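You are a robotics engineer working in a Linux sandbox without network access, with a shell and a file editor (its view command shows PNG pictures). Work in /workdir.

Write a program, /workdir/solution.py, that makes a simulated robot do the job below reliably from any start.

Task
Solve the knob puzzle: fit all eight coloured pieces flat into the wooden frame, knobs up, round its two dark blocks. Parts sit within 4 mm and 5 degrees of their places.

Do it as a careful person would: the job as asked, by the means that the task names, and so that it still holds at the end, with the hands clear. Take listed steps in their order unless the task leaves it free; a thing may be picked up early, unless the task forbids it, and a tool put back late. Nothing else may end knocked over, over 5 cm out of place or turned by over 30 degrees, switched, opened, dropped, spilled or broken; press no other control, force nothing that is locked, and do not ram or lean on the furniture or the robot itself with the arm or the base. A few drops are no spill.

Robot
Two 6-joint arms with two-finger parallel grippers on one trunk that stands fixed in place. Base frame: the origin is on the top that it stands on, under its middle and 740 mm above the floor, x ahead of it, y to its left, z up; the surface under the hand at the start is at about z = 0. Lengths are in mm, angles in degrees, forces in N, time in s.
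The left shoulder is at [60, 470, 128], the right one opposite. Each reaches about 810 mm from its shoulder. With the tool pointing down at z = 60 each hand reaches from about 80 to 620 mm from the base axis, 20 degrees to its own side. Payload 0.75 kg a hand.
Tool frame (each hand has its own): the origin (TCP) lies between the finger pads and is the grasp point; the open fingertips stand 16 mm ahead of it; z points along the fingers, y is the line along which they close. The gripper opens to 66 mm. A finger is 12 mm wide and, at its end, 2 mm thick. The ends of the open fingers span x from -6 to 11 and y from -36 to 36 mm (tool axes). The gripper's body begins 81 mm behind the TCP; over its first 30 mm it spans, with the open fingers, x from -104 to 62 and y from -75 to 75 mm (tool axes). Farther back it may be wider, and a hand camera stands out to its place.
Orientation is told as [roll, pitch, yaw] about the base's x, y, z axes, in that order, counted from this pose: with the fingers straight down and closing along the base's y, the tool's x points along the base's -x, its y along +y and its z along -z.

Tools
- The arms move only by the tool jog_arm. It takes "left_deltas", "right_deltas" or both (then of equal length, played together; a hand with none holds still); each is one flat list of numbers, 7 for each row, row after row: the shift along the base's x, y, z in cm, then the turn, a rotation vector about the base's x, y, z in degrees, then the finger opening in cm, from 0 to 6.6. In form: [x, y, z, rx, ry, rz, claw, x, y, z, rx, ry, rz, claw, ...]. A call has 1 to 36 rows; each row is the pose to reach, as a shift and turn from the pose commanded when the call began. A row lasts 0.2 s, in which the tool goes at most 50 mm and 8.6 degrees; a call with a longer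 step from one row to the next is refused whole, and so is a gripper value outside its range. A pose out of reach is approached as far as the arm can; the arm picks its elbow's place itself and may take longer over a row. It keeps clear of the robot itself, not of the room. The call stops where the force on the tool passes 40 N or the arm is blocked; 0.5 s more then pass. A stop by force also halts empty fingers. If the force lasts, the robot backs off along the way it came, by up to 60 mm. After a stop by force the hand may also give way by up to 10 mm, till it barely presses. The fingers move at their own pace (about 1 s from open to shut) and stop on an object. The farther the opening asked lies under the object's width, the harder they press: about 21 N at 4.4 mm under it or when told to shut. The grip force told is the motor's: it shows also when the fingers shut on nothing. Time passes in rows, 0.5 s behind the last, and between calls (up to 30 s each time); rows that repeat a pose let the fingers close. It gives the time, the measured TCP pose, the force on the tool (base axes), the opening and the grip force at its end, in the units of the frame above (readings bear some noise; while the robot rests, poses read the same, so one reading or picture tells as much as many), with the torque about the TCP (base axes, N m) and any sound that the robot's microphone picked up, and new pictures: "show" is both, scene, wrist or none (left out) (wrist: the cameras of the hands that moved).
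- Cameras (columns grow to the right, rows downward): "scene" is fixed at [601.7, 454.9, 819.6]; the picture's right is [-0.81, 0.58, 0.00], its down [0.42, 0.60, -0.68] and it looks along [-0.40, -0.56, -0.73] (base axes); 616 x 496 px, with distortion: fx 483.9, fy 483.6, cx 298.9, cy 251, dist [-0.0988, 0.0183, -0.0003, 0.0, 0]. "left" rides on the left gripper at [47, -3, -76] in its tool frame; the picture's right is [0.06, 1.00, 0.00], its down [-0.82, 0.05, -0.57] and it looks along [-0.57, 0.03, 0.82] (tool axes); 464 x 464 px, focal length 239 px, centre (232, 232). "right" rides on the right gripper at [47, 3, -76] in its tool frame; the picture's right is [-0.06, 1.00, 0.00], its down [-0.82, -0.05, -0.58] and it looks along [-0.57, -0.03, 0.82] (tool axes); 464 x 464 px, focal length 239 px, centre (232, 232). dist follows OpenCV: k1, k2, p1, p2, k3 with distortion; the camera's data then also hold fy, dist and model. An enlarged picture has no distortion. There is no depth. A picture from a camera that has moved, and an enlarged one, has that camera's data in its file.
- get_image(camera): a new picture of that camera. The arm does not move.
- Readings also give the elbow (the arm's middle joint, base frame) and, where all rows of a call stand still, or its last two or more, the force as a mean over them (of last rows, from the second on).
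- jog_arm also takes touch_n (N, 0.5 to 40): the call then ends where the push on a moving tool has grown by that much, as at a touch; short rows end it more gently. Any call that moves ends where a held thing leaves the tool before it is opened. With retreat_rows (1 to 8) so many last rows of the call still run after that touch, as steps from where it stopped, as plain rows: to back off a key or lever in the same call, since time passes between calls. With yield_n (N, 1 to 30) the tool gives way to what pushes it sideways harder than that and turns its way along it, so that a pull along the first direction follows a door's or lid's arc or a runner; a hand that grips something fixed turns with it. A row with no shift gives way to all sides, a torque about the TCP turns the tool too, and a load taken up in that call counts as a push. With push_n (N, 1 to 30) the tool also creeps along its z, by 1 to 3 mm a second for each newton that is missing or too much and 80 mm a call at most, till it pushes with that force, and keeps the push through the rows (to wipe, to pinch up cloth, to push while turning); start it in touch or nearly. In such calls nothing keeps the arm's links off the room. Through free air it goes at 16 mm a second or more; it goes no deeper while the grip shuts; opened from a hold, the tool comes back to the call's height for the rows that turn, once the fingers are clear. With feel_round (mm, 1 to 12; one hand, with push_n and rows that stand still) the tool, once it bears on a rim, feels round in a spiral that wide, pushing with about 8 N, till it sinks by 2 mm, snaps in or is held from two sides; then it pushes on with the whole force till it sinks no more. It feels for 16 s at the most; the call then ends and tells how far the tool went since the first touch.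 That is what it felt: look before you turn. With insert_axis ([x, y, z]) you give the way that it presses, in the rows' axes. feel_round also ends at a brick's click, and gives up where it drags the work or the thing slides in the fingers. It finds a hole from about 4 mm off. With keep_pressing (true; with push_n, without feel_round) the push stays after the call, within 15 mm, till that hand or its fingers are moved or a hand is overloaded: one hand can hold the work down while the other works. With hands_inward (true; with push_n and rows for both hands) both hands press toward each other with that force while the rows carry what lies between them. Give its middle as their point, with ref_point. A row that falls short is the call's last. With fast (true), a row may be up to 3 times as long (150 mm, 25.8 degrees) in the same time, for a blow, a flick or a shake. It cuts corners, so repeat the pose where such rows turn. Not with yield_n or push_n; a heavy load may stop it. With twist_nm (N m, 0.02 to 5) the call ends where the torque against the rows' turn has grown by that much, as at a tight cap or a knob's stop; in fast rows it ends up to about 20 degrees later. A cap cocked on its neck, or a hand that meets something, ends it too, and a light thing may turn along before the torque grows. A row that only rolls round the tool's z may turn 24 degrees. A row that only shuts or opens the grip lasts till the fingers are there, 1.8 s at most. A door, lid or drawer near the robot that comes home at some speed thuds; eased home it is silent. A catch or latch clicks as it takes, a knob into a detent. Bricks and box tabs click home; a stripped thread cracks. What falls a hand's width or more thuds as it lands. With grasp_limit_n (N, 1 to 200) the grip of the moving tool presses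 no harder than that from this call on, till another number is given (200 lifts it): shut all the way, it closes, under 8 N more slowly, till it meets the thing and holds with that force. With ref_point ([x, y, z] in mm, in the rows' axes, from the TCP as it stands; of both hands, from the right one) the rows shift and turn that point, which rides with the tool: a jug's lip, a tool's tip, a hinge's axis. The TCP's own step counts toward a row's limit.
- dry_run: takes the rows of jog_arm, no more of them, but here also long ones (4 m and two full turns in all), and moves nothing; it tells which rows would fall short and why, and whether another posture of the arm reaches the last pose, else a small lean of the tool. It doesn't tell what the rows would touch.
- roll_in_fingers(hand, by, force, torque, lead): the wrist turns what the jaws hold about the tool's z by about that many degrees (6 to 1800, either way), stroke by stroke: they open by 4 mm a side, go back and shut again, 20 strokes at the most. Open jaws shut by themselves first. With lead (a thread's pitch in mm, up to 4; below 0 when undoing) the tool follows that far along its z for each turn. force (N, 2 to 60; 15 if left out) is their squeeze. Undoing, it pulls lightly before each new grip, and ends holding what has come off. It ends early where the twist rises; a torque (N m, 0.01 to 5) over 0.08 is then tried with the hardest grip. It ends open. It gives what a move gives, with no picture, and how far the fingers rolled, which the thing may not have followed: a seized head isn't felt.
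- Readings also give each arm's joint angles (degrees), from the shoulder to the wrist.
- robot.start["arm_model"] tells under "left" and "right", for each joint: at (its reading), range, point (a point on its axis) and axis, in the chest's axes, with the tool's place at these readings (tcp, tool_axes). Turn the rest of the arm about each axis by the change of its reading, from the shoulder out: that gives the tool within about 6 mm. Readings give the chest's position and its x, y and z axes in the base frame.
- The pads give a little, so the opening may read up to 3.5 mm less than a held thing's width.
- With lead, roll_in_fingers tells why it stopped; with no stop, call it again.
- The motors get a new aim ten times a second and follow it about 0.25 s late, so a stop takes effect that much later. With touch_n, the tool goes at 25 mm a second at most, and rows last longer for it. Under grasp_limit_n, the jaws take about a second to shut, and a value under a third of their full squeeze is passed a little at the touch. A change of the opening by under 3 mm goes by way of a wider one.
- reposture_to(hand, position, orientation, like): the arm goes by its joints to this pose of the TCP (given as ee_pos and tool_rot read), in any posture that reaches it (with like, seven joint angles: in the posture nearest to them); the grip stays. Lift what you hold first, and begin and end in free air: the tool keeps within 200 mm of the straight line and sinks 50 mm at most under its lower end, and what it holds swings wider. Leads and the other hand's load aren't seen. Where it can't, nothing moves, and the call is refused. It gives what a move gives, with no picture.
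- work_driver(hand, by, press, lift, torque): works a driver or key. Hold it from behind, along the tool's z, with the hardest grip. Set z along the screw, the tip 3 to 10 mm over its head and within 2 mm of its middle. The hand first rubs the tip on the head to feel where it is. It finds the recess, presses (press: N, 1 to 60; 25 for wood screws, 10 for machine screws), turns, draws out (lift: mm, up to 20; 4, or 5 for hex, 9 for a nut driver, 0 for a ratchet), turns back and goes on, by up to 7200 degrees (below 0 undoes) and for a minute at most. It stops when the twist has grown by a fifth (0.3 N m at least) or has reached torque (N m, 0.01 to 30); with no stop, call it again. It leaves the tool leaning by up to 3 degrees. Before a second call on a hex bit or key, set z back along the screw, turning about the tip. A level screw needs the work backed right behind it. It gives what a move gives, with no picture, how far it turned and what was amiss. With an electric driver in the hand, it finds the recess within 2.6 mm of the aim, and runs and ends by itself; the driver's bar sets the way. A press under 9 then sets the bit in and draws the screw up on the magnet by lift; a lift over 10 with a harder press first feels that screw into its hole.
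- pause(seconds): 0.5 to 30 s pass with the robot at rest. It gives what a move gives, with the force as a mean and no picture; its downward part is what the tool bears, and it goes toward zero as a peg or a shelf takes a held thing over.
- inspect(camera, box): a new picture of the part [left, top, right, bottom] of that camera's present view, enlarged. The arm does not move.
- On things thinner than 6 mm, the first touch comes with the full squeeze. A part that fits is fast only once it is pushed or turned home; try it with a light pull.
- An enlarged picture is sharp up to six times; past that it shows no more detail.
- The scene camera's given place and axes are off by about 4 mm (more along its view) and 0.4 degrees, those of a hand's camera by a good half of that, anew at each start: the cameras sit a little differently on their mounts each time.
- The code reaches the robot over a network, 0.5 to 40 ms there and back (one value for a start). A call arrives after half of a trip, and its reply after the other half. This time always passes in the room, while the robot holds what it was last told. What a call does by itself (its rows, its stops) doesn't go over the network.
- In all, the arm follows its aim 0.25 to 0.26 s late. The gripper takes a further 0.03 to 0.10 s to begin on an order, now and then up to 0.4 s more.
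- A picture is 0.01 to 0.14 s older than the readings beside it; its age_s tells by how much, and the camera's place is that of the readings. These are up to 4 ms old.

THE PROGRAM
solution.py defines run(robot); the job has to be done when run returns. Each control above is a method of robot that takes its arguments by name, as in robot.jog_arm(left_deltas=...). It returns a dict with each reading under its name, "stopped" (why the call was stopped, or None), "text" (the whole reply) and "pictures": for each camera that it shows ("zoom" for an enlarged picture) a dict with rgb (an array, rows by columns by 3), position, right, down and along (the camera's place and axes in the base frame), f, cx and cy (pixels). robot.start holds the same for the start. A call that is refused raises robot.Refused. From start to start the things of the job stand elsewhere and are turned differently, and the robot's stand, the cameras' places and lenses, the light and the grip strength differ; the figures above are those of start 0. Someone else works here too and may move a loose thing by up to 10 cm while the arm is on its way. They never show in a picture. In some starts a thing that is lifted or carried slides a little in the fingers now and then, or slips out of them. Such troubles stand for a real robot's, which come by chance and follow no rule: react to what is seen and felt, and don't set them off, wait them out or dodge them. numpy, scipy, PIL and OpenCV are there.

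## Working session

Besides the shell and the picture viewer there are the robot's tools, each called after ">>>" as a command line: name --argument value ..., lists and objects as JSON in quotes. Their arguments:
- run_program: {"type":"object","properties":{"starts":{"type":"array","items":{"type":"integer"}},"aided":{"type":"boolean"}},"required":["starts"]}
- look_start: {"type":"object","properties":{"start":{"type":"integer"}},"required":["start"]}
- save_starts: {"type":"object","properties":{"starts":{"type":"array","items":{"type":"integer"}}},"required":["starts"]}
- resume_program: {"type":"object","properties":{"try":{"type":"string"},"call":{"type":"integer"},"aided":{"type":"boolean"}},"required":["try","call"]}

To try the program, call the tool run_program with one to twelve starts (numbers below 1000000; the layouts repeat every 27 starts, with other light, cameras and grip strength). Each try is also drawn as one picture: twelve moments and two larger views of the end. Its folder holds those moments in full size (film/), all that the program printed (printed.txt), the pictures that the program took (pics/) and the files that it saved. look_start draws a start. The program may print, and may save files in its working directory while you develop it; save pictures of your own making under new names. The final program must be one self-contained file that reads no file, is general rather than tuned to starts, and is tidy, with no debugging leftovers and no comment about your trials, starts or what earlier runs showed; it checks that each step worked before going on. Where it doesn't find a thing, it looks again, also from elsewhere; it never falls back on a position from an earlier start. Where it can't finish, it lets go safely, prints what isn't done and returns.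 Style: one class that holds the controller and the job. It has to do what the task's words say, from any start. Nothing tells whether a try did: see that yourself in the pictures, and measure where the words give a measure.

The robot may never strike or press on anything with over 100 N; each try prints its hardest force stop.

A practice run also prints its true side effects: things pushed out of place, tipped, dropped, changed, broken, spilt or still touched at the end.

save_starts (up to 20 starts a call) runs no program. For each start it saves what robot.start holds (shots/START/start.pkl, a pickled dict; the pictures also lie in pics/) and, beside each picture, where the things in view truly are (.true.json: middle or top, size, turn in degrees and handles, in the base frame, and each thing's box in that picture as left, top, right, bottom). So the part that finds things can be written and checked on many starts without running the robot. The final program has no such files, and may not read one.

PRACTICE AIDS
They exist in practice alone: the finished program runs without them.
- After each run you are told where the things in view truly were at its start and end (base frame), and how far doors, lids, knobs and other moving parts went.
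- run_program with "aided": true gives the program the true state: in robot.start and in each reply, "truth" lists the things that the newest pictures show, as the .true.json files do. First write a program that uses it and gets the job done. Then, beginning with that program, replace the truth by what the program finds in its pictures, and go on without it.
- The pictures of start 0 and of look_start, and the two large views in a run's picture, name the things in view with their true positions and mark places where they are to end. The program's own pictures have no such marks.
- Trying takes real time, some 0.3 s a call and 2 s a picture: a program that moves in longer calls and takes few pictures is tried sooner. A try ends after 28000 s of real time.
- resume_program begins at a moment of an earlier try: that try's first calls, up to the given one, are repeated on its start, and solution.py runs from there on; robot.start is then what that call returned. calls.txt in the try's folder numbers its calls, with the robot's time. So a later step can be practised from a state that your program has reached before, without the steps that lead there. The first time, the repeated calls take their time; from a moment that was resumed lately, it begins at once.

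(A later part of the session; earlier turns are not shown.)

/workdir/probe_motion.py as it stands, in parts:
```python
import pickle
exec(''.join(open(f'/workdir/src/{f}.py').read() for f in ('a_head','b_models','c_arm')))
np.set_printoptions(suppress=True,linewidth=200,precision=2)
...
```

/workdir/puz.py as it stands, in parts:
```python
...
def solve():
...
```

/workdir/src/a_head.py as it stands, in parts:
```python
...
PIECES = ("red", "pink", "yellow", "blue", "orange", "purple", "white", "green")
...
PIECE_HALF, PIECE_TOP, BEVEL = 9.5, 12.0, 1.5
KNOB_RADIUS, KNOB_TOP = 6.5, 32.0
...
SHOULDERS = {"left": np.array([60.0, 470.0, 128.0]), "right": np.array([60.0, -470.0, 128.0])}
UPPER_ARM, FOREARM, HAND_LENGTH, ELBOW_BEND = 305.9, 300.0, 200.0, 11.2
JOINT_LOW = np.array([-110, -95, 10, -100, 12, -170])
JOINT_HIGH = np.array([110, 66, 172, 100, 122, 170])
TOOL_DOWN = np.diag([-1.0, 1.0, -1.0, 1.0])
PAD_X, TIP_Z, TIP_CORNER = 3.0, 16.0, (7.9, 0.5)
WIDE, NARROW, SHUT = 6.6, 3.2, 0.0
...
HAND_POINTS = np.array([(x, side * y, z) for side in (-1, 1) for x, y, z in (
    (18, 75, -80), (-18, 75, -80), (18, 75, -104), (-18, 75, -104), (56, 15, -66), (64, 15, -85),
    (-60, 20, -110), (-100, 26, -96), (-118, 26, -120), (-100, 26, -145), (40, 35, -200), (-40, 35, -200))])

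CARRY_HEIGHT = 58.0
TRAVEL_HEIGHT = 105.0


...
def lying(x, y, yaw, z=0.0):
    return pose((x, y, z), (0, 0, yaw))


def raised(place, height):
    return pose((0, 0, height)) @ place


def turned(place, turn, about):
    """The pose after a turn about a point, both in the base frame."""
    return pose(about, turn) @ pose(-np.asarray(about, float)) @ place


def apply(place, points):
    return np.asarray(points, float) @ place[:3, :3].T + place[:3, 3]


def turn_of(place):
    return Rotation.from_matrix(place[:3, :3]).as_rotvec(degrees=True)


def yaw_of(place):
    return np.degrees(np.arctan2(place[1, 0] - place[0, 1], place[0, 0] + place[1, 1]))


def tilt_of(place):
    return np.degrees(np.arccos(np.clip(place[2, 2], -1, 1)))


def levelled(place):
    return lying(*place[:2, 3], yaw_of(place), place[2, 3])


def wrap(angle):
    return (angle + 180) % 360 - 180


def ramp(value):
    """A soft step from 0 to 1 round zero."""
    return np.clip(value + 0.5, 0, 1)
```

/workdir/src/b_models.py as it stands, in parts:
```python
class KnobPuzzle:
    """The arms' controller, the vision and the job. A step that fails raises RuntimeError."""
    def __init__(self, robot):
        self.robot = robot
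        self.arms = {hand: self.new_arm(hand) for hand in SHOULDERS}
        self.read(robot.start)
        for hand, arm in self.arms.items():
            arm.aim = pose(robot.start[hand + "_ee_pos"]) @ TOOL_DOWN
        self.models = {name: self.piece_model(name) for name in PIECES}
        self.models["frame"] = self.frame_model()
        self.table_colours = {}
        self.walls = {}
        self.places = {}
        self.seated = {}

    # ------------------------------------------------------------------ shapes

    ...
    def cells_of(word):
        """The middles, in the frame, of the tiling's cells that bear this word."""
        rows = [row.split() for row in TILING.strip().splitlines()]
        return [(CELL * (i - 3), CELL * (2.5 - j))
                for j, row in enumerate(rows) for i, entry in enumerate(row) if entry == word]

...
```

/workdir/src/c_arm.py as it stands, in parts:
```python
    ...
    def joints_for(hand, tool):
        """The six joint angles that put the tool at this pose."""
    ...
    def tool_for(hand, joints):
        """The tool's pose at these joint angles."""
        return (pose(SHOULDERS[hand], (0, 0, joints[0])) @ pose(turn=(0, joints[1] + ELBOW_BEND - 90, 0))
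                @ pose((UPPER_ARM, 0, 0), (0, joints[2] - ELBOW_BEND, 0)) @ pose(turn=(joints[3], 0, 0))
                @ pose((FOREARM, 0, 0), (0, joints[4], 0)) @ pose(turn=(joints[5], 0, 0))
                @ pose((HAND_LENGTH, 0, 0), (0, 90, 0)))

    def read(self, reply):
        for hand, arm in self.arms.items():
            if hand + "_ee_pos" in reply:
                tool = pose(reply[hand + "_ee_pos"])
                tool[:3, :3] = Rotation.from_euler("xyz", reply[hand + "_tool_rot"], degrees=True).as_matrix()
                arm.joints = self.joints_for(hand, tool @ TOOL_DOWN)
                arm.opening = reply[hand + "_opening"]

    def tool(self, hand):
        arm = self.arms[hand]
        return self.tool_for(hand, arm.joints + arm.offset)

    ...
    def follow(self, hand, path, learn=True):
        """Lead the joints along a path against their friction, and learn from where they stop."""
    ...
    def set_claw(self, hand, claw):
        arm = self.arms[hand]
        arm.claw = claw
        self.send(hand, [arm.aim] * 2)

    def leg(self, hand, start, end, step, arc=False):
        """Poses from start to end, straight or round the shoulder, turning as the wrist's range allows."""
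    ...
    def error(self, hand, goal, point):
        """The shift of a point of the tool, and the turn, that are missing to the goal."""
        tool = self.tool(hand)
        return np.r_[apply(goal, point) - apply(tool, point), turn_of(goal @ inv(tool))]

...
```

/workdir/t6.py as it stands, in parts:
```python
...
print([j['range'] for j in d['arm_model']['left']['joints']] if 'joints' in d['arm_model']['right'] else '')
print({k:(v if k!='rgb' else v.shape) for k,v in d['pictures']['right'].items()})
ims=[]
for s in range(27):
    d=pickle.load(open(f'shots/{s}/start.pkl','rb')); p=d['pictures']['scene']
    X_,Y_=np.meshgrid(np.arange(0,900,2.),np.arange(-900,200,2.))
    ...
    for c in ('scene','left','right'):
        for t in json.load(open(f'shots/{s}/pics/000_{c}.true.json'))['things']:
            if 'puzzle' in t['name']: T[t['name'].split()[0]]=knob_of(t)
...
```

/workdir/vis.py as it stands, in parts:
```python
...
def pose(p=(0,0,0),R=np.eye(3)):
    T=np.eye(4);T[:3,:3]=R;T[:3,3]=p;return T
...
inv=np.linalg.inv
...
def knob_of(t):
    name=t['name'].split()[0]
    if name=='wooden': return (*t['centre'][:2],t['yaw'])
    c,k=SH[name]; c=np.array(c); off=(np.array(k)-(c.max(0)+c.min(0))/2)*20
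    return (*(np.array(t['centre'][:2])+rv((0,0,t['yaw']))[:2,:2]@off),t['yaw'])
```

```bash
cd /workdir
cat > src/d_vision.py <<'E'
    # ------------------------------------------------------------------ pictures

    def view(self, camera, box=None):
        """A new picture, or an enlarged part, with the camera's pose and with the table's colour made grey."""
        if camera in self.arms:
            self.read(self.robot.pause(seconds=0.5))
        if box is None:
            picture = self.robot.get_image(camera=camera)["pictures"][camera]
        else:
            picture = self.robot.inspect(camera=camera, box=[int(edge) for edge in box])["pictures"]["zoom"]
        return self.as_view(camera, picture)

    def as_view(self, camera, picture):
        image = np.array(picture["rgb"], np.float32)
        view = SimpleNamespace(camera=camera, size=np.array(image.shape[1::-1]), arm=self.arms.get(camera),
                               focal=np.array([picture["f"], picture.get("fy", picture["f"])]),
                               centre=np.array([picture["cx"], picture["cy"]]) - 0.5)
        if picture.get("dist") is not None:
            lens = np.array([[view.focal[0], 0, view.centre[0]], [0, view.focal[1], view.centre[1]], [0, 0, 1]])
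            image = cv2.undistort(image, lens, np.array(picture["dist"], float))
        if view.arm:
            view.pose, view.opening = self.tool(camera) @ view.arm.mount, view.arm.opening
        else:
            view.pose = pose(picture["position"])
            view.pose[:3, :3] = Rotation.from_matrix(
                np.array([picture["right"], picture["down"], picture["along"]], float).T).as_matrix()
        view.image = image
        if camera not in self.table_colours:
            colours, seen = self.from_above(view, np.arange(100, 620, 5), np.arange(-560, 150, 5), 0)
            colours = colours[seen & (colours.min(2) > 0.65 * colours.max(2))]
            bright = colours.sum(1) > 0.55 * np.percentile(colours.sum(1), 80)
            self.table_colours[camera] = np.median(colours[bright], axis=0)
        view.image = image / self.table_colours[camera]
        return view

    def zoom(self, view, place, model):
        """An enlarged picture of a thing that lies at about this place in the view."""
        ring = [(*(model.middle + (model.radius + 14) * np.array([np.cos(a), np.sin(a)])), model.top)
                for a in np.arange(12) * np.pi / 6]
        pixels = self.project(view, apply(place, ring))
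        low = np.clip(pixels.min(0), 0, view.size - 40)
        return self.view(view.camera, [*low, *np.clip(pixels.max(0), low + 40, view.size)])

    @staticmethod
    def project(view, points):
        local = apply(inv(view.pose), points)
        return local[:, :2] / np.maximum(local[:, 2:], 1) * view.focal + view.centre

    @staticmethod
    def at_fingertips(view, pixels):
        """Where the rays through these pixels cross the plane of the fingertips, in tool axes."""
        mount = view.arm.mount
        rays = np.c_[(pixels - view.centre) / view.focal, np.ones(len(pixels))] @ mount[:3, :3].T
        return mount[:3, 3] + rays * (TIP_Z - mount[2, 3]) / np.maximum(rays[:, 2:], 0.05)

    def in_sight(self, view, pixels, border=0):
        """Which pixels lie in the picture and beside the fingers."""
        inside = (pixels >= border).all(1) & (pixels <= view.size - 1 - border).all(1)
        if view.arm:
            x, y, _ = self.at_fingertips(view, pixels).T
            aside = abs(y) - view.opening / 2
            inside &= (x > TIP_CORNER[0] + 3 - 0.28 * aside) | ((aside < -2) & (x > -150))
        return inside

    def from_above(self, view, xs, ys, height):
        """The picture laid onto a level grid, and which of the grid's points it shows."""
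        x, y = np.meshgrid(xs, ys)
        pixels = self.project(view, np.c_[x.ravel(), y.ravel(), np.full(x.size, height)])
        grid = pixels.astype(np.float32).reshape(*x.shape, 2)
        return cv2.remap(view.image, grid, None, cv2.INTER_LINEAR), self.in_sight(view, pixels).reshape(x.shape)

    @staticmethod
    def likeness(kind, colours):
        """How much these colours look like a surface of this kind, from 0 to 1."""
        hue, saturation, value = np.moveaxis(cv2.cvtColor(np.float32(colours), cv2.COLOR_RGB2HSV), 2, 0)
        red, green, blue = np.moveaxis(colours + 0.01, 2, 0)
        if kind == "white":
            return (ramp((0.25 - saturation) / 0.08) * ramp((red / blue - 1.075) / 0.05)
                    * ramp((red / green - 1) / 0.04) * ramp((value - 0.55) / 0.2))
        if kind == "block":
            return ramp(-np.log(value + 0.05))
        if kind == "rim":
            return ramp(np.log(value + 0.05) / 1.5)
        middle, spread, palest, deepest = TINTS[kind]
        return (ramp((spread - abs(wrap(hue - middle))) / (0.6 * spread)) * ramp((value - 0.17) / 0.1)
                * ramp((saturation - palest) / 0.14) * ramp((deepest - saturation) / 0.14))

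    def find_mount(self, view):
        """Correct the hand camera's place by the corners of the open fingertips in its picture."""
        arm, rays, corners = view.arm, [], []
        brightness = cv2.resize(view.image.max(2), None, fx=3, fy=3, interpolation=cv2.INTER_CUBIC)
        dark = cv2.morphologyEx(np.uint8(brightness < 0.48), cv2.MORPH_OPEN, np.ones((3, 3)))
        labels = cv2.connectedComponents(dark)[1]
        for side in (-1, 1):
            corner = np.array([TIP_CORNER[0], side * (view.opening / 2 + TIP_CORNER[1]), TIP_Z])
            u, v = 3 * self.project(view, apply(self.tool(view.camera), [corner + (-2, 8 * side, -21)]))[0]
            pixels = (np.argwhere((labels == labels[int(v), int(u)]) & (dark > 0))[:, ::-1] - 1) / 3
            points = self.at_fingertips(view, pixels)
            points = points[norm(points - corner, axis=1) < 14]
            if not len(points):
                return
            reach = points @ (1, -0.8 * side, 0)
            ray = points[reach > reach.max() - 0.2].mean(0) - arm.mount[:3, 3]
            rays.append(np.eye(3) - np.outer(ray, ray) / (ray @ ray))
            corners.append(rays[-1] @ corner)
        position, misfit = np.linalg.lstsq(np.vstack(rays), np.concatenate(corners), rcond=None)[:2]
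        if misfit.sum() < 1 and norm(position - arm.mount[:3, 3]) < 8:
            arm.mount[:3, 3], arm.mount_known = position, True
            view.pose = self.tool(view.camera) @ arm.mount

    def find_walls(self, view):
        """Find the walls ahead and to the right by the shaded line at their foot."""
        far = np.arange(560, 860, 2)
        for axis, xs, ys in ((0, far, np.arange(-560, 100, 4)), (1, np.arange(200, 600, 4), -far)):
            colours, seen = self.from_above(view, xs, ys, 0)
            shade = np.where(seen, np.log(colours.mean(2) + 0.01), np.nan)
            shade = shade.T if axis else shade
            dip = np.ma.masked_invalid((shade[:, :-12] + shade[:, 12:]) / 2 - shade[:, 6:-6])
            depth = np.ma.median(dip, axis=0).filled(0) * (dip.count(0) > 25)
            if depth.max() > 0.05:
                self.walls.setdefault(axis, far[6 + depth.argmax()])

    # ------------------------------------------------------------------ finding things

    def footprint(self, name, points):
        """The weight with which these points of a thing's own plane speak for it (1) or against it (below 0)."""
        def within(cells):
            return (abs(points[..., None, :] - np.reshape(cells, (-1, 2))).max(-1) < CELL / 2).any(-1)

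        if name != "frame":
            return np.float32(within(self.models[name].cells))
        filled = [cell + self.models[piece].slot[:2, 3] for piece in self.seated for cell in self.models[piece].cells]
        return np.float32((abs(points) < FRAME_OUTER).all(-1) - 3 * within(self.cells_of("block")) - within(filled))

    def search(self, view, name, around, radius, height=0.0, count=3):
        """The flat poses within the radius whose outline best matches the thing's colour in the view."""
        model, pitch = self.models[name], 3.0 if name == "frame" else 2.0
        own = np.arange(-model.radius - 16, model.radius + 16.1, pitch)
        span = np.arange(own[0] - radius, own[-1] + radius, pitch)
        colours, seen = self.from_above(view, around[0] + span, around[1] + span, height + model.top / 2)
        likeness = self.likeness(name, colours)
        seen &= (colours.max(2) > 0.42) | (likeness > 0.5) | (name == "frame")
        evidence = np.float32((2 * likeness - 1) * seen)
        eye = view.pose[:3, 3] - (*around[:2], height)
        grid, slant = np.stack(np.meshgrid(own, own), -1), eye[:2] / eye[2] * model.top / 2
        matches = []
        for yaw in range(0, 360, 8):
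            axes = lying(0, 0, yaw)[:2, :2]
            weights = sum(self.footprint(name, (grid + side * slant) @ axes + model.middle) for side in (-1, 1))
            weights = np.clip(weights, -2, 1)
            weights -= 0.6 * (cv2.dilate(weights, np.ones((9, 9))) > 0) * (weights == 0)
            scores = cv2.matchTemplate(evidence, np.float32(weights / abs(weights).sum()), cv2.TM_CCORR)
            _, score, _, spot = cv2.minMaxLoc(scores)
            middle = around[:2] + pitch * np.array(spot) - radius
            matches.append((score, lying(*(middle - axes @ model.middle), yaw, height)))
        best = []
        for score, place in sorted(matches, key=lambda match: -match[0]):
            if score > 0.08 and len(best) < count and all(
                    abs(wrap(yaw_of(place) - yaw_of(other))) > 25 for other in best):
                best.append(place)
        return best

    @staticmethod
    def blocks_view(model, place, eye, points, reach=0.995):
        """Which lines of sight from the eye to these points a thing cuts."""
        origin = apply(inv(place), eye)
        rays = apply(inv(place), points) - origin + 1e-9
        times = (model.boxes[None] - origin) / rays[:, None, None]
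        enter, leave = times.min(2).max(2), times.max(2).min(2)
        cut = ((enter < leave) & (enter < reach)).any(1)
        return cut | KnobPuzzle.behind_knob(origin, rays, reach) if model.knob else cut

    @staticmethod
    def behind_knob(origin, rays, reach):
        limits = np.sort((np.array([PIECE_TOP, KNOB_TOP]) - origin[2]) / rays[:, 2:], axis=1)
        time = np.clip(-(rays[:, :2] @ origin[:2]) / (rays[:, :2] ** 2).sum(1), *limits.T)
        return (norm(origin[:2] + time[:, None] * rays[:, :2], axis=1) < KNOB_RADIUS + 1) & (time < reach)

    def outline(self, view, name, place, others):
        """The visible points of a thing's outline: their kinds, places, pixels, normals and scales."""
        model, eye, found = self.models[name], view.pose[:3, 3], []
        origin = apply(inv(place), eye)
        for kind, feet, normals, profile in model.edges:
            facing = ((origin[:2] - feet) * normals).sum(1, keepdims=True)
            corner = profile[((profile[:, 0] - facing) / (origin[2] - profile[:, 1])).argmax(1)]
            local = np.c_[feet + normals * corner[:, :1], corner[:, 1]]
            points, outward = apply(place, local), normals @ place[:3, :2].T
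            clear = ~self.blocks_view(model, place, eye, points + 1.2 * outward, 1 if kind == "rim" else 9)
            if model.knob:
                clear &= ~self.behind_knob(origin, local - 1.2 * np.c_[normals, 0 * facing] - origin, 1)
            for (other, where), shift in itertools.product(others.items(), (-1.2, 0.3)):
                if other != name:
                    clear &= ~self.blocks_view(self.models[other], where, eye, points + shift * outward)
            pixels = self.project(view, points)
            along = self.project(view, points + np.cross(place[:3, 2], outward)) - pixels
            across = along[:, ::-1] * (-1, 1) / norm(along, axis=1, keepdims=True)
            scale = ((self.project(view, points + outward) - pixels) * across).sum(1)
            clear &= self.in_sight(view, pixels, 6)
            found.append((np.full(clear.sum(), kind), local[clear], pixels[clear],
                          (across * np.sign(scale)[:, None])[clear], abs(scale[clear])))
        return [np.concatenate(column) for column in zip(*found)]

    def find_edges(self, view, kind, pixels, normals, reach):
        """How far along their normals the edges lie from these pixels, and which were found."""
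        offsets = np.arange(-reach - 4, reach + 4.1, 0.5)
        colours = 0
        for aside in (-1.5, 0, 1.5):
            grid = (pixels + aside * normals[:, ::-1] * (-1, 1))[:, None] + offsets[:, None] * normals[:, None]
            colours += cv2.remap(view.image, np.float32(grid), None, cv2.INTER_LINEAR,
                                 borderMode=cv2.BORDER_REPLICATE) / 3
        step = np.clip(np.arange(3, -3.1, -0.5), -1, 1)[None] / 5.5
        strength = cv2.filter2D(self.likeness(kind, colours), -1, step, borderType=cv2.BORDER_REPLICATE)
        if kind == "rim":
            strength *= 5 * self.likeness("frame", np.roll(colours, 5, 1))
        if kind == "block":
            strength *= 2.5 * self.likeness("frame", np.roll(colours, -6, 1))
        rows = np.arange(len(pixels))
        index = 8 + (strength * np.exp(-0.35 * (offsets / reach) ** 2))[:, 8:-8].argmax(1)
        found = strength[rows, index] > 0.35
        for _ in range(2):
            window = colours[rows[:, None], index[:, None] + np.arange(-5, 6)]
            window -= window[:, -1:].copy()
            share = (window * window[:, :1]).sum((1, 2)) / ((window[:, 0] ** 2).sum(1) + 1e-6)
            edge = offsets[index] + share / 2 - 2.75
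            index = np.clip(index + np.clip(np.round(2 * (edge - offsets[index])), -2, 2).astype(int),
                            5, len(offsets) - 6)
        return edge, found & (abs(edge - offsets[index]) < 1.5)

    @staticmethod
    def sensitivity(view, place, points, normals):
        """How these outline points move along their normals in the picture as the thing shifts and turns."""
        seen = inv(view.pose) @ place
        local = apply(seen, points)
        slope = np.c_[normals, -(normals * local[:, :2]).sum(1) / local[:, 2]] * view.focal[0] / local[:, 2:]
        slope = slope @ seen[:3, :3]
        return np.c_[slope, np.radians(np.cross(points, slope))]

    def fit(self, view, name, guess, doubt, others=None, reaches=(6, 4, 2.5, 1.5, 1)):
        """Fit a thing's outline to the view, from a guess with this doubt in each of its six axes."""
        place, prior = guess, np.diag(1 / np.square(np.array(doubt, float)))
        for reach in reaches:
            kinds, points, pixels, normals, scale = self.outline(view, name, place, others or {})
            if len(points) < 8:
                return SimpleNamespace(place=guess, share=0.0, count=0, doubt=np.array(doubt))
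            unit, edges, found = np.median(scale), np.zeros(len(points)), np.zeros(len(points), bool)
            for kind in set(kinds):
                some = kinds == kind
                edges[some], found[some] = self.find_edges(view, kind, pixels[some], normals[some],
                                                           max(2, round(reach * unit)))
            targets = pixels + edges[:, None] * normals
            for round_ in range(5):
                misses = ((targets - self.project(view, apply(place, points))) * normals).sum(1)
                slopes = self.sensitivity(view, place, points, normals)
                width = max(0.6, 0.2 * unit, reach * unit / 2 ** (round_ + 1))
                weights = found / (1 + (misses / width) ** 2) ** 2 / max(1.2, 0.5 * unit) ** 2
                drift = inv(guess) @ place
                system = slopes.T @ (slopes * weights[:, None]) + prior
                change = np.linalg.solve(
                    system, slopes.T @ (weights * misses) - prior @ np.r_[drift[:3, 3], turn_of(drift)])
                place = place @ pose(change[:3], change[3:])
        agree = found & (abs(misses) < max(1, 0.4 * unit))
        return SimpleNamespace(place=place, share=agree.mean(), count=agree.sum(),
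                               doubt=np.sqrt(np.diag(inv(system))))

    def locate(self, view, name, around, radius, height=0.0, others=None):
        """The best fit of a thing that lies flat within the radius of a point, or None."""
        tilt = view.arm.tilt_doubt if view.arm else 0.4
        doubt = (20, 20, 8 if view.arm else 1, tilt, tilt, 10)
        fits = [self.fit(view, name, guess, doubt, others) for guess in self.search(view, name, around, radius, height)]
        best = max(fits, key=lambda fit: fit.share * fit.count, default=None)
        return best if best and best.share > 0.55 and best.count > (80 if name == "frame" else 25) else None

E
cat > t8.py <<'E'
import pickle,json,time,sys
exec(''.join(open(f'/workdir/src/{f}.py').read() for f in ('a_head','b_models','c_arm','d_vision')))
from vis import knob_of
np.set_printoptions(suppress=True,linewidth=200,precision=1)
for s in range(27):
    d=pickle.load(open(f'shots/{s}/start.pkl','rb')); k=KnobPuzzle(SimpleNamespace(start=d))
    T={}
    for c in ('scene','left','right'):
        for t in json.load(open(f'shots/{s}/pics/000_{c}.true.json'))['things']:
            if 'puzzle' in t['name']: T[t['name'].split()[0].replace('wooden','frame')]=knob_of(t)
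    v=k.as_view('scene',d['pictures']['scene']); k.find_walls(v); t0=time.time(); out=[]
    for n in T:
        g=k.search(v,n,np.array([360,-240.]),420)
        e=[(norm(x[:2,3]-T[n][:2]),abs(wrap(yaw_of(x)-T[n][2]))) for x in g]
        if not e or e[0][0]>22 or e[0][1]>12: out.append((n,np.round(e).tolist()))
    t1=time.time()-t0
    r=k.as_view('right',d['pictures']['right']); m0=r.arm.mount[:3,3].copy(); k.find_mount(r)
    print(s,k.walls,out,f'{t1:.1f}s',r.arm.mount_known,r.arm.mount[:3,3]-m0)
E
python3 t8.py
```

```text
0 {0: np.int64(744), 1: np.int64(586)} [] 1.8s True [-0.3 -0.3  0.5]
1 {0: np.int64(746), 1: np.int64(604)} [] 2.0s True [-0.5 -0.4 -1.2]
2 {0: np.int64(738), 1: np.int64(696)} [('white', [[416.0, 11.0], [463.0, 117.0], [476.0, 107.0]])] 2.1s True [ 1.   0.2 -0.4]
3 {0: np.int64(752), 1: np.int64(594)} [] 2.1s True [-0.4  1.4 -0.9]
4 {0: np.int64(730)} [('frame', [[12.0, 180.0], [12.0, 4.0], [16.0, 92.0]])] 2.0s True [ 1.2 -2.7 -2.8]
5 {0: np.int64(690)} [('blue', [[25.0, 2.0], [62.0, 174.0], [29.0, 30.0]]), ('yellow', [[31.0, 0.0], [22.0, 152.0], [27.0, 176.0]]), ('orange', [[24.0, 1.0], [13.0, 121.0], [13.0, 127.0]]), ('purple', [[26.0, 1.0], [36.0, 177.0], [23.0, 151.0]])] 2.0s True [-0.9  1.9  1.2]
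6 {0: np.int64(758), 1: np.int64(596)} [('yellow', [[16.0, 16.0], [39.0, 40.0], [40.0, 160.0]])] 2.0s True [ 1.9 -0.7  1.5]
7 {0: np.int64(726)} [('frame', [[12.0, 179.0], [12.0, 3.0], [15.0, 83.0]]), ('yellow', [[457.0, 143.0], [438.0, 121.0], [442.0, 9.0]])] 2.1s True [-0.5  1.3 -2.5]
8 {0: np.int64(740), 1: np.int64(606)} [('frame', [[12.0, 180.0], [12.0, 4.0], [14.0, 84.0]])] 2.1s True [-2.5  0.8  4.7]
9 {0: np.int64(702), 1: np.int64(586)} [('orange', [[14.0, 129.0], [15.0, 111.0], [3.0, 9.0]])] 2.0s True [ 2.6 -1.3 -3.4]
10 {0: np.int64(744), 1: np.int64(590)} [] 2.0s True [-1.3 -0.   2. ]
11 {0: np.int64(752), 1: np.int64(606)} [('frame', [[12.0, 179.0], [12.0, 3.0], [4.0, 91.0]])] 2.1s True [-1.3  1.2  1.9]
12 {0: np.int64(730)} [('frame', [[9.0, 179.0], [9.0, 3.0], [11.0, 85.0]])] 2.2s True [-0.5 -0.5 -0.5]
13 {1: np.int64(586)} [] 2.2s True [-1.5  1.4 -2.4]
14 {0: np.int64(646), 1: np.int64(704)} [('frame', [[9.0, 180.0], [9.0, 4.0], [15.0, 84.0]])] 2.2s True [-1.2 -1.   1.4]
15 {0: np.int64(750), 1: np.int64(620)} [('frame', [[21.0, 179.0], [21.0, 3.0], [24.0, 91.0]]), ('red', [[25.0, 169.0], [20.0, 7.0], [18.0, 137.0]]), ('orange', [[22.0, 3.0], [10.0, 123.0], [12.0, 117.0]])] 2.2s True [ 1.  -1.5 -3.8]
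16 {0: np.int64(736), 1: np.int64(584)} [] 1.9s True [ 1.8 -1.3 -3.2]
17 {1: np.int64(584)} [('orange', [[209.0, 137.0], [100.0, 31.0], [212.0, 111.0]])] 2.2s True [-1.2 -0.4  4.8]
18 {0: np.int64(636), 1: np.int64(608)} [('frame', [[16.0, 180.0], [16.0, 4.0], [16.0, 92.0]])] 2.1s True [ 1.6 -0.5 -0.1]
19 {0: np.int64(634), 1: np.int64(610)} [('frame', []), ('yellow', [[23.0, 9.0], [16.0, 167.0], [758.0, 41.0]]), ('green', [[572.0, 56.0], [477.0, 120.0], [469.0, 152.0]])] 2.1s True [-1.3  2.2 -2.2]
20 {0: np.int64(756), 1: np.int64(582)} [] 2.0s True [-1.2 -2.2  4.7]
21 {0: np.int64(738), 1: np.int64(616)} [('orange', [[26.0, 0.0], [23.0, 120.0], [8.0, 120.0]]), ('purple', [[25.0, 6.0], [39.0, 170.0], [41.0, 142.0]]), ('white', [[193.0, 80.0], [12.0, 0.0], [217.0, 104.0]])] 2.1s True [-4.  -0.4  0.4]
22 {0: np.int64(754), 1: np.int64(602)} [] 2.1s True [-0.9 -0.3  2.3]
23 {0: np.int64(644), 1: np.int64(594)} [('orange', [[8.0, 13.0], [8.0, 19.0], [14.0, 107.0]]), ('pink', [[10.0, 48.0], [9.0, 104.0], [5.0, 0.0]])] 2.0s False [0. 0. 0.]
24 {0: np.int64(758), 1: np.int64(588)} [('purple', [[11.0, 14.0], [29.0, 170.0], [28.0, 102.0]])] 2.1s True [-0.3 -1.   0.5]
25 {1: np.int64(586)} [('pink', [[14.0, 72.0], [22.0, 176.0], [15.0, 40.0]])] 2.0s True [ 2.7 -1.1 -1.7]
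26 {0: np.int64(736), 1: np.int64(590)} [] 2.1s True [ 2.8 -1.2  0.2]
```

```bash
cd /workdir && python3 - <<'E'
s=open('src/d_vision.py').read()
a=s.index("    def search(self"); b=s.index("    @staticmethod\n    def blocks_view")
s=s[:a]+'''    def search(self, view, name, around, radius, height=0.0, yaw_gap=25):
        """The three flat poses within the radius whose outline best matches the thing's colour in the view."""
        model, pitch = self.models[name], 3.0 if name == "frame" else 2.0
        own = np.arange(-model.radius - 16, model.radius + 16.1, pitch)
        span = np.arange(own[0] - radius, own[-1] + radius, pitch)
        colours, seen = self.from_above(view, around[0] + span, around[1] + span, height + model.top / 2)
        likeness = self.likeness(name, colours)
        seen &= (colours.max(2) > 0.42) | (likeness > 0.5) | (name == "frame")
        evidence = np.float32((2 * likeness - 1) * seen)
        eye = view.pose[:3, 3] - (*around[:2], height)
        grid, slant = np.stack(np.meshgrid(own, own), -1), eye[:2] / eye[2] * model.top / 2
        yaws, scores = np.arange(0, 360, 8), []
        for yaw in yaws:
            axes = lying(0, 0, yaw)[:2, :2]
            weights = sum(self.footprint(name, (grid + side * slant) @ axes + model.middle) for side in (-1, 1))
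            weights = np.clip(weights, -2, 1)
            weights -= 0.6 * (cv2.dilate(weights, np.ones((9, 9))) > 0) * (weights == 0)
            scores.append(cv2.matchTemplate(evidence, np.float32(weights / abs(weights).sum()), cv2.TM_CCORR))
        scores, best = np.array(scores), []
        while len(best) < 3 and scores.max() > 0.08:
            turn, row, column = np.unravel_index(scores.argmax(), scores.shape)
            middle = around[:2] + pitch * np.array([column, row]) - radius
            best.append(lying(*middle, yaws[turn], height) @ pose((*-model.middle, 0)))
            scores[abs(wrap(yaws - yaws[turn])) <= yaw_gap,
                   max(0, row - 25):row + 25, max(0, column - 25):column + 25] = -1
        return best

'''+s[b:]
s=s.replace("(dip.count(0) > 25)","(dip.count(0) > 12)")
open('src/d_vision.py','w').write(s)
E
cat > src/e_plan.py <<'E'
    # ------------------------------------------------------------------ planning

    def middle_of(self, name):
        return apply(self.places[name], (*self.models[name].middle, 0))

    def wall(self, axis):
        """How far the room surely extends ahead (axis 0) or to the right (axis 1)."""
        return max(self.walls.get(axis, 0) - 20, self.extent[axis])

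    def clearance(self, hand, tool):
        """The least distance from the gripper's body to the walls, the robot's fixed parts and the things."""
        points = apply(tool, HAND_POINTS)
        x, y, z = points.T
        gaps = [self.wall(0) - x, self.wall(1) + y, np.hypot(x + 10, y) - np.where(z < 110, 55, 30),
                norm(points[:, :2] - SHOULDERS[hand][:2], axis=1) - 50, z - np.where(y > 60, 35, 12)]
        for name in self.places:
            aside = norm(points[:, :2] - self.middle_of(name)[:2], axis=1) - self.models[name].radius
            gaps.append(np.maximum(aside, z - (40 if name == "frame" else KNOB_TOP)))
        return np.min(gaps)

    def strain(self, hand, tool):
        """How awkward a pose is for an arm: 0 is at ease, infinite is out of bounds."""
        joints = self.joints_for(hand, tool) - self.arms[hand].offset
        span = norm(tool[:3, 3] - HAND_LENGTH * tool[:3, 2] - SHOULDERS[hand])
        room = min((joints - JOINT_LOW).min(), (JOINT_HIGH - joints).min())
        if span > 599 or room < 0:
            return np.inf
        clear = self.clearance(hand, tool)
        if clear < 5:
            return np.inf
        return max(0, span - 555) / 25 + max(0, 10 - room) / 12 + max(0, 40 - clear) / 15

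    def reachable(self, hand, tools):
        """Whether the robot itself finds a path through these poses free."""
        picked = tools[::-1][::len(tools) // 30 + 1][::-1]
        rows = self.rows(hand, [self.tool_for(hand, self.joints_for(hand, tool) - self.arms[hand].offset)
                                for tool in picked])
        return "fall short" not in self.robot.dry_run(**{hand + "_deltas": rows})["text"]

    def routes(self, hand, start, goal, step):
        """Paths between two raised poses: straight, round the shoulder, or turning where there is room."""
        yield self.leg(hand, start, goal, step)
        yield self.leg(hand, start, goal, step, arc=True)
        for x, y in ((360, 200), (280, 250), (400, 330)):
            hub = np.array([x, -y if hand == "right" else y - 120, max(start[2, 3], goal[2, 3])])
            stops = [start, self.swung(hand, start, hub), self.swung(hand, goal, hub), goal]
            yield [tool for a, b in zip(stops, stops[1:]) for tool in self.leg(hand, a, b, step)]

    @staticmethod
    def swung(hand, place, position):
        """The pose moved to a position and turned along with the arm's direction."""
        before, after = (np.arctan2(*(point - SHOULDERS[hand])[1::-1]) for point in (place[:3, 3], position))
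        return pose(position, (0, 0, np.degrees(after - before))) @ pose(-place[:3, 3]) @ place

    def travel(self, hand, goal):
        """Go to a raised pose by the easiest free route."""
        arm, start = self.arms[hand], self.tool(hand)
        options = []
        for path in self.routes(hand, start, goal, 28 if arm.held else 40):
            joints = np.array([self.joints_for(hand, tool) for tool in path])
            outside = np.maximum(JOINT_LOW + arm.offset - joints, joints - JOINT_HIGH - arm.offset).max()
            cramped = 40 - min(self.clearance(hand, tool) for tool in path)
            cost = max(0, cramped) + 10 * max(0, outside - 3) + len(path) / 10
            options.append((cost, path, joints))
        for _, path, joints in sorted(options, key=lambda option: option[0]):
            if self.reachable(hand, path):
                return self.follow(hand, joints)
        raise RuntimeError(f"the {hand} hand has no free route")

    @staticmethod
    def grasp_pose(yaw, lean):
        """The tool's pose on a piece: pads on the knob, fingertips just above the piece's top."""
        height = PIECE_TOP + 4 + 7 * np.cos(np.radians(lean)) + 5 * abs(np.sin(np.radians(lean)))
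        return pose((0, 0, height), (0, 0, yaw)) @ pose(turn=(0, lean, 0)) @ TOOL_DOWN @ pose((-PAD_X, 0, 7 - TIP_Z))

    def blur(self, name, yaw):
        """How loosely the hand camera would see a piece against its slot when it is held at this yaw."""
        arm, slot = self.arms["right"], self.models[name].slot
        others = {"frame": np.eye(4), name: raised(slot, HOVER), **self.seated}
        view = SimpleNamespace(arm=arm, opening=2 * KNOB_RADIUS, pose=others[name] @ self.grasp_pose(yaw, 0) @ arm.mount,
                               size=np.array([464, 464]), focal=np.full(2, 240.0), centre=np.full(2, 232.0))
        variance = 0
        for thing, origin in (("frame", slot[:3, 3]), (name, np.zeros(3))):
            _, points, _, normals, _ = self.outline(view, thing, others[thing], others)
            slopes = self.sensitivity(view, others[thing] @ pose(origin), points - origin, normals)
            spread = np.diag(inv(slopes.T @ slopes + np.diag([0.2, 0.2, 0.5, 4, 4, 0.5])))
            variance += spread @ (1, 1, 0, 0, 0, 0.5)
        return np.sqrt(variance)

    def plan_grasp(self, name, direct_only=False):
        """The best hand and grasp for a piece, and whether it can go straight into the frame. None if none."""
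        place, slot = self.places[name], self.places["frame"] @ self.models[name].slot
        options = []
        for yaw in range(0, 360, 12):
            blur = None
            for hand, lean in itertools.product(self.arms, (0, 10, -10, 20, -20, 28, -28, 35, -35, 42, -42)):
                grasp = self.grasp_pose(yaw, lean)
                cost = (self.strain(hand, place @ grasp) + self.strain(hand, raised(place @ grasp, CARRY_HEIGHT))
                        + abs(lean) / (16 if lean > 0 else 10) + self.setbacks.count((name, hand, yaw)))
                if np.isinf(cost):
                    continue
                if not direct_only:
                    options.append((cost + (6 if hand == "right" else 7), hand, yaw, grasp, False))
                if hand == "right" and abs(lean) <= 20:
                    cost += self.strain(hand, slot @ grasp) + self.strain(hand, raised(slot @ grasp, APPROACH))
                    if cost < 7:
                        blur = blur or self.blur(name, yaw)
                        options.append((cost + min(4.0, 3 * blur), hand, yaw, grasp, True))
        for cost, hand, yaw, grasp, direct in sorted(options, key=lambda option: option[0])[:25]:
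            if self.reachable(hand, self.leg(hand, self.tool(hand), self.lookout(place @ grasp), 60, arc=True)[-1:]
                              + [place @ grasp]):
                return SimpleNamespace(hand=hand, yaw=yaw, grasp=grasp, direct=direct, cost=cost)
        return None

    @staticmethod
    def lookout(tool):
        return tool @ pose((0, 0, -75))

    def free_spot(self, hand, name):
        """A place on the bare table for the held piece, as well within the right hand's reach as can be."""
        arm, model = self.arms[hand], self.models[name]
        now = self.tool(hand) @ arm.grip
        options = []
        for x, y in itertools.product(range(160, int(self.wall(0)) - 70, 20), range(-500, 41, 20)):
            spot = levelled(self.swung(hand, now, np.array([x, y, self.table_height])))
            middle = apply(spot, (*model.middle, 0))
            gap = min(norm(middle[:2] - self.middle_of(other)[:2]) - self.models[other].radius - model.radius
                      for other in self.places if other != name)
            if gap < 20:
                continue
            tool, out = spot @ inv(arm.grip), norm(spot[:2, 3] - SHOULDERS["right"][:2])
            cost = (self.strain(hand, tool) + self.strain(hand, raised(tool, CARRY_HEIGHT)) + max(0, 60 - gap) / 25
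                    + max(0, out - 500, 280 - out) / 25 + max(0, x + 170 - self.wall(0), 170 - y - self.wall(1)) / 25
                    + norm(spot[:2, 3] - now[:2, 3]) / 300)
            options.append((cost, spot))
        cost, spot = min(options, key=lambda option: option[0], default=(np.inf, None))
        if np.isinf(cost):
            raise RuntimeError("there is no free spot on the table")
        return spot

E
cat > src/f_job.py <<'E'
    # ------------------------------------------------------------------ looking round

    def remember(self, name, place):
        """Note where a thing lies; the room is at least that large."""
        self.places[name] = place
        middle = self.middle_of(name)
        self.extent = np.maximum(self.extent, middle[:2] * (1, -1) + (90 if name == "frame" else 40))

    def park(self, hand):
        """Raise a hand and take it out of the way."""
        self.rise(hand)
        self.travel(hand, self.swung(hand, pose(SHOULDERS[hand] + (1, 0, 0)) @ TOOL_DOWN, np.array(PARKING[hand])))

    def rise(self, hand):
        """Back a hand out of the things on the table."""
        tool = self.tool(hand)
        if tool[2, 3] < TRAVEL_HEIGHT - 20:
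            self.move(hand, tool @ pose((0, 0, (tool[2, 3] - TRAVEL_HEIGHT) / -tool[2, 2])), 20)

    def scan(self, view, names):
        """Look for these things all over a view, and return those that were not found."""
        missing = []
        for name in names:
            for guess in self.search(view, name, np.array([360.0, -240.0]), 420, yaw_gap=180):
                middle = apply(guess, (*self.models[name].middle, 0))
                fit = self.locate(self.zoom(view, guess, self.models[name]), name, middle, 30)
                if fit:
                    self.remember(name, levelled(fit.place))
                    break
            else:
                missing.append(name)
        return missing

    def survey(self, names):
        """Find these things afresh with the scene camera, and what it misses with the hand cameras."""
        for name in names:
            self.places.pop(name, None)
        for hand in self.arms:
            self.park(hand)
        view = self.view("scene")
        self.find_walls(view)
        missing = self.scan(view, names)
        for hand, x, y in LOOKOUTS:
            if not missing:
                break
            self.travel(hand, self.swung(hand, self.tool(hand), np.array([x, y, 230.0])))
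            missing = self.scan(self.hand_view(hand), missing)
            if hand == "left":
                self.park(hand)
        return missing

    def hand_view(self, hand):
        view = self.view(hand)
        if not view.arm.mount_known and view.opening > 60:
            self.find_mount(view)
        return view

    def in_frame(self):
        """The poses of the frame and of the pieces seated in it."""
        frame = self.places["frame"]
        return {"frame": frame, **{name: frame @ place for name, place in self.seated.items()}}

    def overview(self):
        """Measure the frame from straight above, level the wrist's readings on it, and return the view."""
        arm, frame = self.arms["right"], self.places["frame"]
        self.rise("right")
        self.set_claw("right", WIDE)
        now = yaw_of(self.tool("right") @ TOOL_DOWN)
        tools = [lying(*frame[:2, 3], now + turn, 150) @ pose(turn=(0, lean, 0)) @ TOOL_DOWN
                 for turn in range(-180, 180, 20) for lean in (0, 12, -12)]
        self.travel("right", min(tools, key=lambda tool: self.strain("right", tool) + tilt_of(tool @ TOOL_DOWN) / 10
                                 + abs(wrap(yaw_of(tool @ TOOL_DOWN) - now)) / 200))
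        view = self.hand_view("right")
        fit = self.locate(view, "frame", frame[:2, 3], 130)
        if not fit:
            self.places.pop("frame")
            raise RuntimeError("the frame is not where it was")
        view = self.zoom(view, fit.place, self.models["frame"])
        self.places["frame"] = fit.place
        fit = self.fit(view, "frame", fit.place, (5, 5, 5, 2, 2, 2), self.in_frame(), (3, 2, 1))
        spin = wrap(yaw_of(frame) - yaw_of(fit.place))
        spin = spin if arm.tilt_doubt > 1 and abs(spin) < 10 else 0
        tool, seen = self.tool("right"), inv(view.pose) @ fit.place
        turn = turn_of(lying(0, 0, yaw_of(fit.place) + spin) @ inv(fit.place))
        arm.offset = self.joints_for("right", turned(tool, turn, apply(tool, (0, 0, -HAND_LENGTH)))) - arm.joints
        arm.tilt_doubt, view.pose = 0.6, self.tool("right") @ arm.mount
        self.remember("frame", view.pose @ seen)
        return view

    # ------------------------------------------------------------------ handling a piece

    def pick(self, name, plan):
        """Grip a piece by its knob and lift it. False if it lay elsewhere than planned."""
        hand, arm = plan.hand, self.arms[plan.hand]
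        planned, middle = self.places[name], self.middle_of(name)
        self.rise(hand)
        self.set_claw(hand, WIDE)
        self.travel(hand, self.lookout(planned @ plan.grasp))
        fit = self.locate(self.hand_view(hand), name, middle, 120, planned[2, 3])
        if not fit:
            self.places.pop(name)
            raise RuntimeError(f"the {name} piece is not where it was")
        self.remember(name, fit.place)
        change = inv(planned) @ fit.place
        if norm(change[:2, 3]) > 35 or abs(yaw_of(change)) > 20 or np.isinf(self.strain(hand, fit.place @ plan.grasp)):
            return False
        arm.claw = NARROW
        doubt = (8, 8, 5, arm.tilt_doubt, arm.tilt_doubt, 5)
        for gap in (32, 14):
            goal = fit.place @ plan.grasp @ pose((0, 0, -gap))
            self.move(hand, goal)
            self.settle(hand, goal, (0, 0, 0), 2.0)
            fit = self.fit(self.view(hand, HAND_ZOOM), name, levelled(fit.place), doubt)
            if fit.share < 0.5:
                raise RuntimeError(f"the {name} piece was lost from sight")
            self.remember(name, fit.place)
        self.move(hand, fit.place @ plan.grasp)
        self.settle(hand, fit.place @ plan.grasp, (0, 0, 0), 1.2)
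        self.set_claw(hand, SHUT)
        arm.held, arm.grip, self.table_height = name, inv(self.tool(hand)) @ fit.place, fit.place[2, 3]
        self.places.pop(name)
        self.check_grip(hand, self.view(hand, HAND_ZOOM))
        self.move(hand, raised(levelled(self.tool(hand) @ arm.grip), CARRY_HEIGHT) @ inv(arm.grip), 15)
        return True

    def check_grip(self, hand, view):
        """Measure how the held piece sits in the fingers."""
        arm = self.arms[hand]
        if not 6 < arm.opening < 16:
            raise RuntimeError(f"the {arm.held} piece's knob is not between the fingers")
        guess = self.tool(hand) @ arm.grip
        fit = self.fit(view, arm.held, guess, (3, 3, 2, 0.4, 0.4, 3))
        loose = self.fit(view, arm.held, guess, (6, 6, 6, 6, 6, 10), reaches=(10, 6, 4, 2.5, 1.5, 1))
        if loose.share > fit.share + 0.1 or (loose.share > 0.7 and tilt_of(inv(fit.place) @ loose.place) > 3):
            fit = loose
        if fit.share < 0.55:
            raise RuntimeError(f"the {arm.held} piece is not seen in the fingers")
        arm.grip = inv(self.tool(hand)) @ fit.place

    def release(self, hand):
        arm = self.arms[hand]
        self.set_claw(hand, NARROW)
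        arm.held = None
        self.move(hand, self.tool(hand) @ pose((0, 0, -30)))

    def lower(self, hand, place, heights):
        """Lower the held piece to these heights over a place, until it rests. Return the height reached."""
        arm = self.arms[hand]
        for height in heights:
            self.move(hand, raised(place, height) @ inv(arm.grip), learn=False)
            reached = (self.tool(hand) @ arm.grip)[2, 3] - place[2, 3]
            if reached > height + 3.5:
                break
        return reached

    def put_down(self, hand):
        """Set the held piece on a free spot of the table."""
        arm, name = self.arms[hand], self.arms[hand].held
        spot = self.free_spot(hand, name)
        self.travel(hand, raised(spot, CARRY_HEIGHT) @ inv(arm.grip))
        self.check_grip(hand, self.view(hand, HAND_ZOOM))
        self.move(hand, raised(spot, 12) @ inv(arm.grip))
        self.lower(hand, spot, np.arange(8, -16, -3))
        self.remember(name, levelled(self.tool(hand) @ arm.grip))
        self.release(hand)

    def line_up(self, name, height, tolerance):
        """Look at the held piece and the frame, and bring the piece to this height over its slot."""
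        arm = self.arms["right"]
        view = self.view("right")
        self.check_grip("right", view)
        fit = self.fit(view, "frame", levelled(self.places["frame"]), (3, 3, 2, 0.3, 0.3, 1),
                       {**self.in_frame(), name: self.tool("right") @ arm.grip})
        if fit.share < 0.5:
            raise RuntimeError("the frame is not where it was")
        self.places["frame"] = fit.place
        goal = raised(fit.place @ self.models[name].slot, height) @ inv(arm.grip)
        point = apply(arm.grip, (*self.models[name].middle, 0))
        if norm(self.error("right", goal, point)[:3]) > 3:
            self.move("right", goal, 8)
        self.settle("right", goal, point, tolerance)

    def insert(self, name):
        """Carry the held piece over its slot, line it up by sight and lower it in."""
        arm, slot = self.arms["right"], self.models[name].slot
        self.travel("right", raised(self.places["frame"] @ slot, APPROACH) @ inv(arm.grip))
        self.line_up(name, APPROACH - 8, 1.2)
        self.line_up(name, HOVER + 5, 1.0)
        for _ in range(4):
            self.line_up(name, HOVER, 0.5)
            if self.lower("right", self.places["frame"] @ slot, (11, 8, 5, 2, -1, -3)) < 4:
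                self.release("right")
                self.seated[name] = slot
                return
            self.move("right", raised(self.places["frame"] @ slot, HOVER + 5) @ inv(arm.grip), learn=False)
        raise RuntimeError(f"the {name} piece does not go in")

    def handle(self, name):
        plan = self.plan_grasp(name)
        if not plan:
            raise RuntimeError(f"the {name} piece is out of reach")
        if plan.hand == "left":
            self.park("right")
        if self.pick(name, plan):
            if plan.direct:
                self.insert(name)
                self.overview()
            else:
                self.put_down(plan.hand)
        if plan.hand == "left":
            self.park("left")

    def solve(self):
        self.survey(("frame",) + PIECES)
        self.overview()
        for _ in range(20):
            todo = [name for name in PIECES if name not in self.seated]
            if not todo:
                break
            self.handle(min(todo, key=lambda name: norm(self.middle_of(name) - SHOULDERS["right"]) > 580))
        self.park("right")


def run(robot):
    KnobPuzzle(robot).solve()
E
python3 - <<'E'
s=open('src/a_head.py').read()
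s=s.replace('''CARRY_HEIGHT = 58.0
TRAVEL_HEIGHT = 105.0
''','''HAND_ZOOM = (82, 0, 382, 300)

# Heights of a piece's underside over the table and over the frame's floor, and of the empty tool.
CARRY_HEIGHT, APPROACH, HOVER, TRAVEL_HEIGHT = 56.0, 48.0, 14.5, 105.0
PARKING = {"left": (250.0, 380.0, 240.0), "right": (300.0, -400.0, 260.0)}
LOOKOUTS = (("right", 330, -380), ("right", 250, -130), ("right", 450, -200), ("right", 250, -450), ("left", 260, 90))
''')
open('src/a_head.py','w').write(s)
s=open('src/b_models.py').read()
s=s.replace('''        self.walls = {}
''','''        self.walls = {}
        self.extent = np.array([480.0, 570.0])
        self.table_height = 0.0
        self.setbacks = []
''')
open('src/b_models.py','w').write(s)
E
cat > build.sh <<'E'
cd /workdir && cat src/a_head.py src/b_models.py src/c_arm.py src/d_vision.py src/e_plan.py src/f_job.py > main.py && python3 -c "import main"
E
cat > dev.py <<'E'
import pickle,traceback,copy,os,sys
import main
from main import *
from vis import knob_of
np.set_printoptions(suppress=True,linewidth=200,precision=1)
def short(T): return f'[{T[0,3]:.1f} {T[1,3]:.1f} {T[2,3]:.1f} y{yaw_of(T):.1f} t{tilt_of(T):.1f}]'
class Spy:
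    def __init__(s,r): s.r=r; s.start=r.start; s.n=0; s.truth={}; s.t=0; s.note(r.start); s.last=None
    def note(s,x):
        for t in x.get('truth',[]) or []:
            if 'puzzle' in t['name']: s.truth[t['name'].split()[0].replace('wooden','frame')]=t
        s.t=x.get('t',s.t)
    def __getattr__(s,k):
        f=getattr(s.r,k)
        if not callable(f) or isinstance(f,type): return f
        def g(**kw):
            x=f(**kw); s.n+=1; s.note(x)
            if k=='jog_arm': s.last=x
            if k=='dry_run' and 'fall short' in x['text']: OUT(f'   dry: {x["text"][:200]}')
            return x
        return g
LOG=open('dev.txt','w')
def OUT(*a): print(*a,file=LOG,flush=True)
class Dev(KnobPuzzle):
    keep=[]
    def P(s,*a): OUT(f'{s.robot.n:4d}',*a)
    def as_view(s,camera,picture):
        v=super().as_view(camera,picture); v.rgb=picture['rgb']; v.n=s.robot.n; return v
    def fit(s,view,name,guess,doubt,others=None,*a,**k):
        f=super().fit(view,name,guess,doubt,others,*a,**k)
        caller=sys._getframe(1).f_code.co_name
        if caller!='<listcomp>' and caller!='locate': s.P('    fit',caller,name,short(f.place),f'sh {f.share:.2f} n {f.count}',np.round(f.doubt,2).tolist())
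        v=dict(view.__dict__); v.pop('image'); v['arm']=copy.copy(view.arm)
        s.keep.append(dict(view=v,name=name,guess=guess,doubt=doubt,others=others,fit=f,caller=caller,tb=s.table_colours[view.camera],seated=dict(s.seated)))
        return f
    def locate(s,view,name,*a,**k):
        f=super().locate(view,name,*a,**k); t=s.robot.truth.get(name)
        s.P('  locate',view.camera,name,f and (short(f.place),f'{f.share:.2f}',int(f.count)),t and (np.array(knob_of(t)),t['foot_top_z'],t['tilt'])); return f
    def plan_grasp(s,name,*a,**k):
        p=super().plan_grasp(name,*a,**k); s.P('PLAN',name,p and (p.hand,p.yaw,f'lean {tilt_of(p.grasp@TOOL_DOWN):.0f}',p.direct,f'{p.cost:.1f}')); return p
    def overview(s,*a,**k):
        v=super().overview(*a,**k); ar=s.arms['right']; s.P('OVERVIEW',short(s.places['frame']),ar.offset,ar.mount[:3,3],s.walls,{n:(t['foot_top_z'][0],t['tilt']) for n,t in s.robot.truth.items() if n in s.seated}); return v
    def settle(s,hand,goal,point,tol):
        n=s.robot.n; r=super().settle(hand,goal,point,tol); s.P('    settle',tol,r,s.robot.n-n,np.round(s.error(hand,goal,point),2).tolist()); return r
    def lower(s,hand,place,heights):
        s.lowering=place; r=super().lower(hand,place,heights); s.lowering=None; s.P('  LOWER',f'{r:.1f}'); return r
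    def move(s,hand,goal,*a,**k):
        super().move(hand,goal,*a,**k)
        if getattr(s,'lowering',None) is not None:
            g=s.arms[hand].grip; s.P('      to',f'{(inv(s.lowering)@goal@g)[2,3]:.1f}',short(inv(s.lowering)@s.tool(hand)@g),s.robot.last[hand+'_ft_force'])
def run(robot,cls=Dev):
    k=cls(Spy(robot))
    try: k.solve()
    except Exception: OUT(traceback.format_exc()); print(traceback.format_exc()[-400:])
    print('seated',len(k.seated),'calls',k.robot.n)
    pickle.dump(k.keep,open('fits.pkl','wb'))
E
sh build.sh; cat > solution.py <<'E'
import sys; sys.path.insert(0,'/workdir')
from dev import run
E
```

```text
(no output)
```

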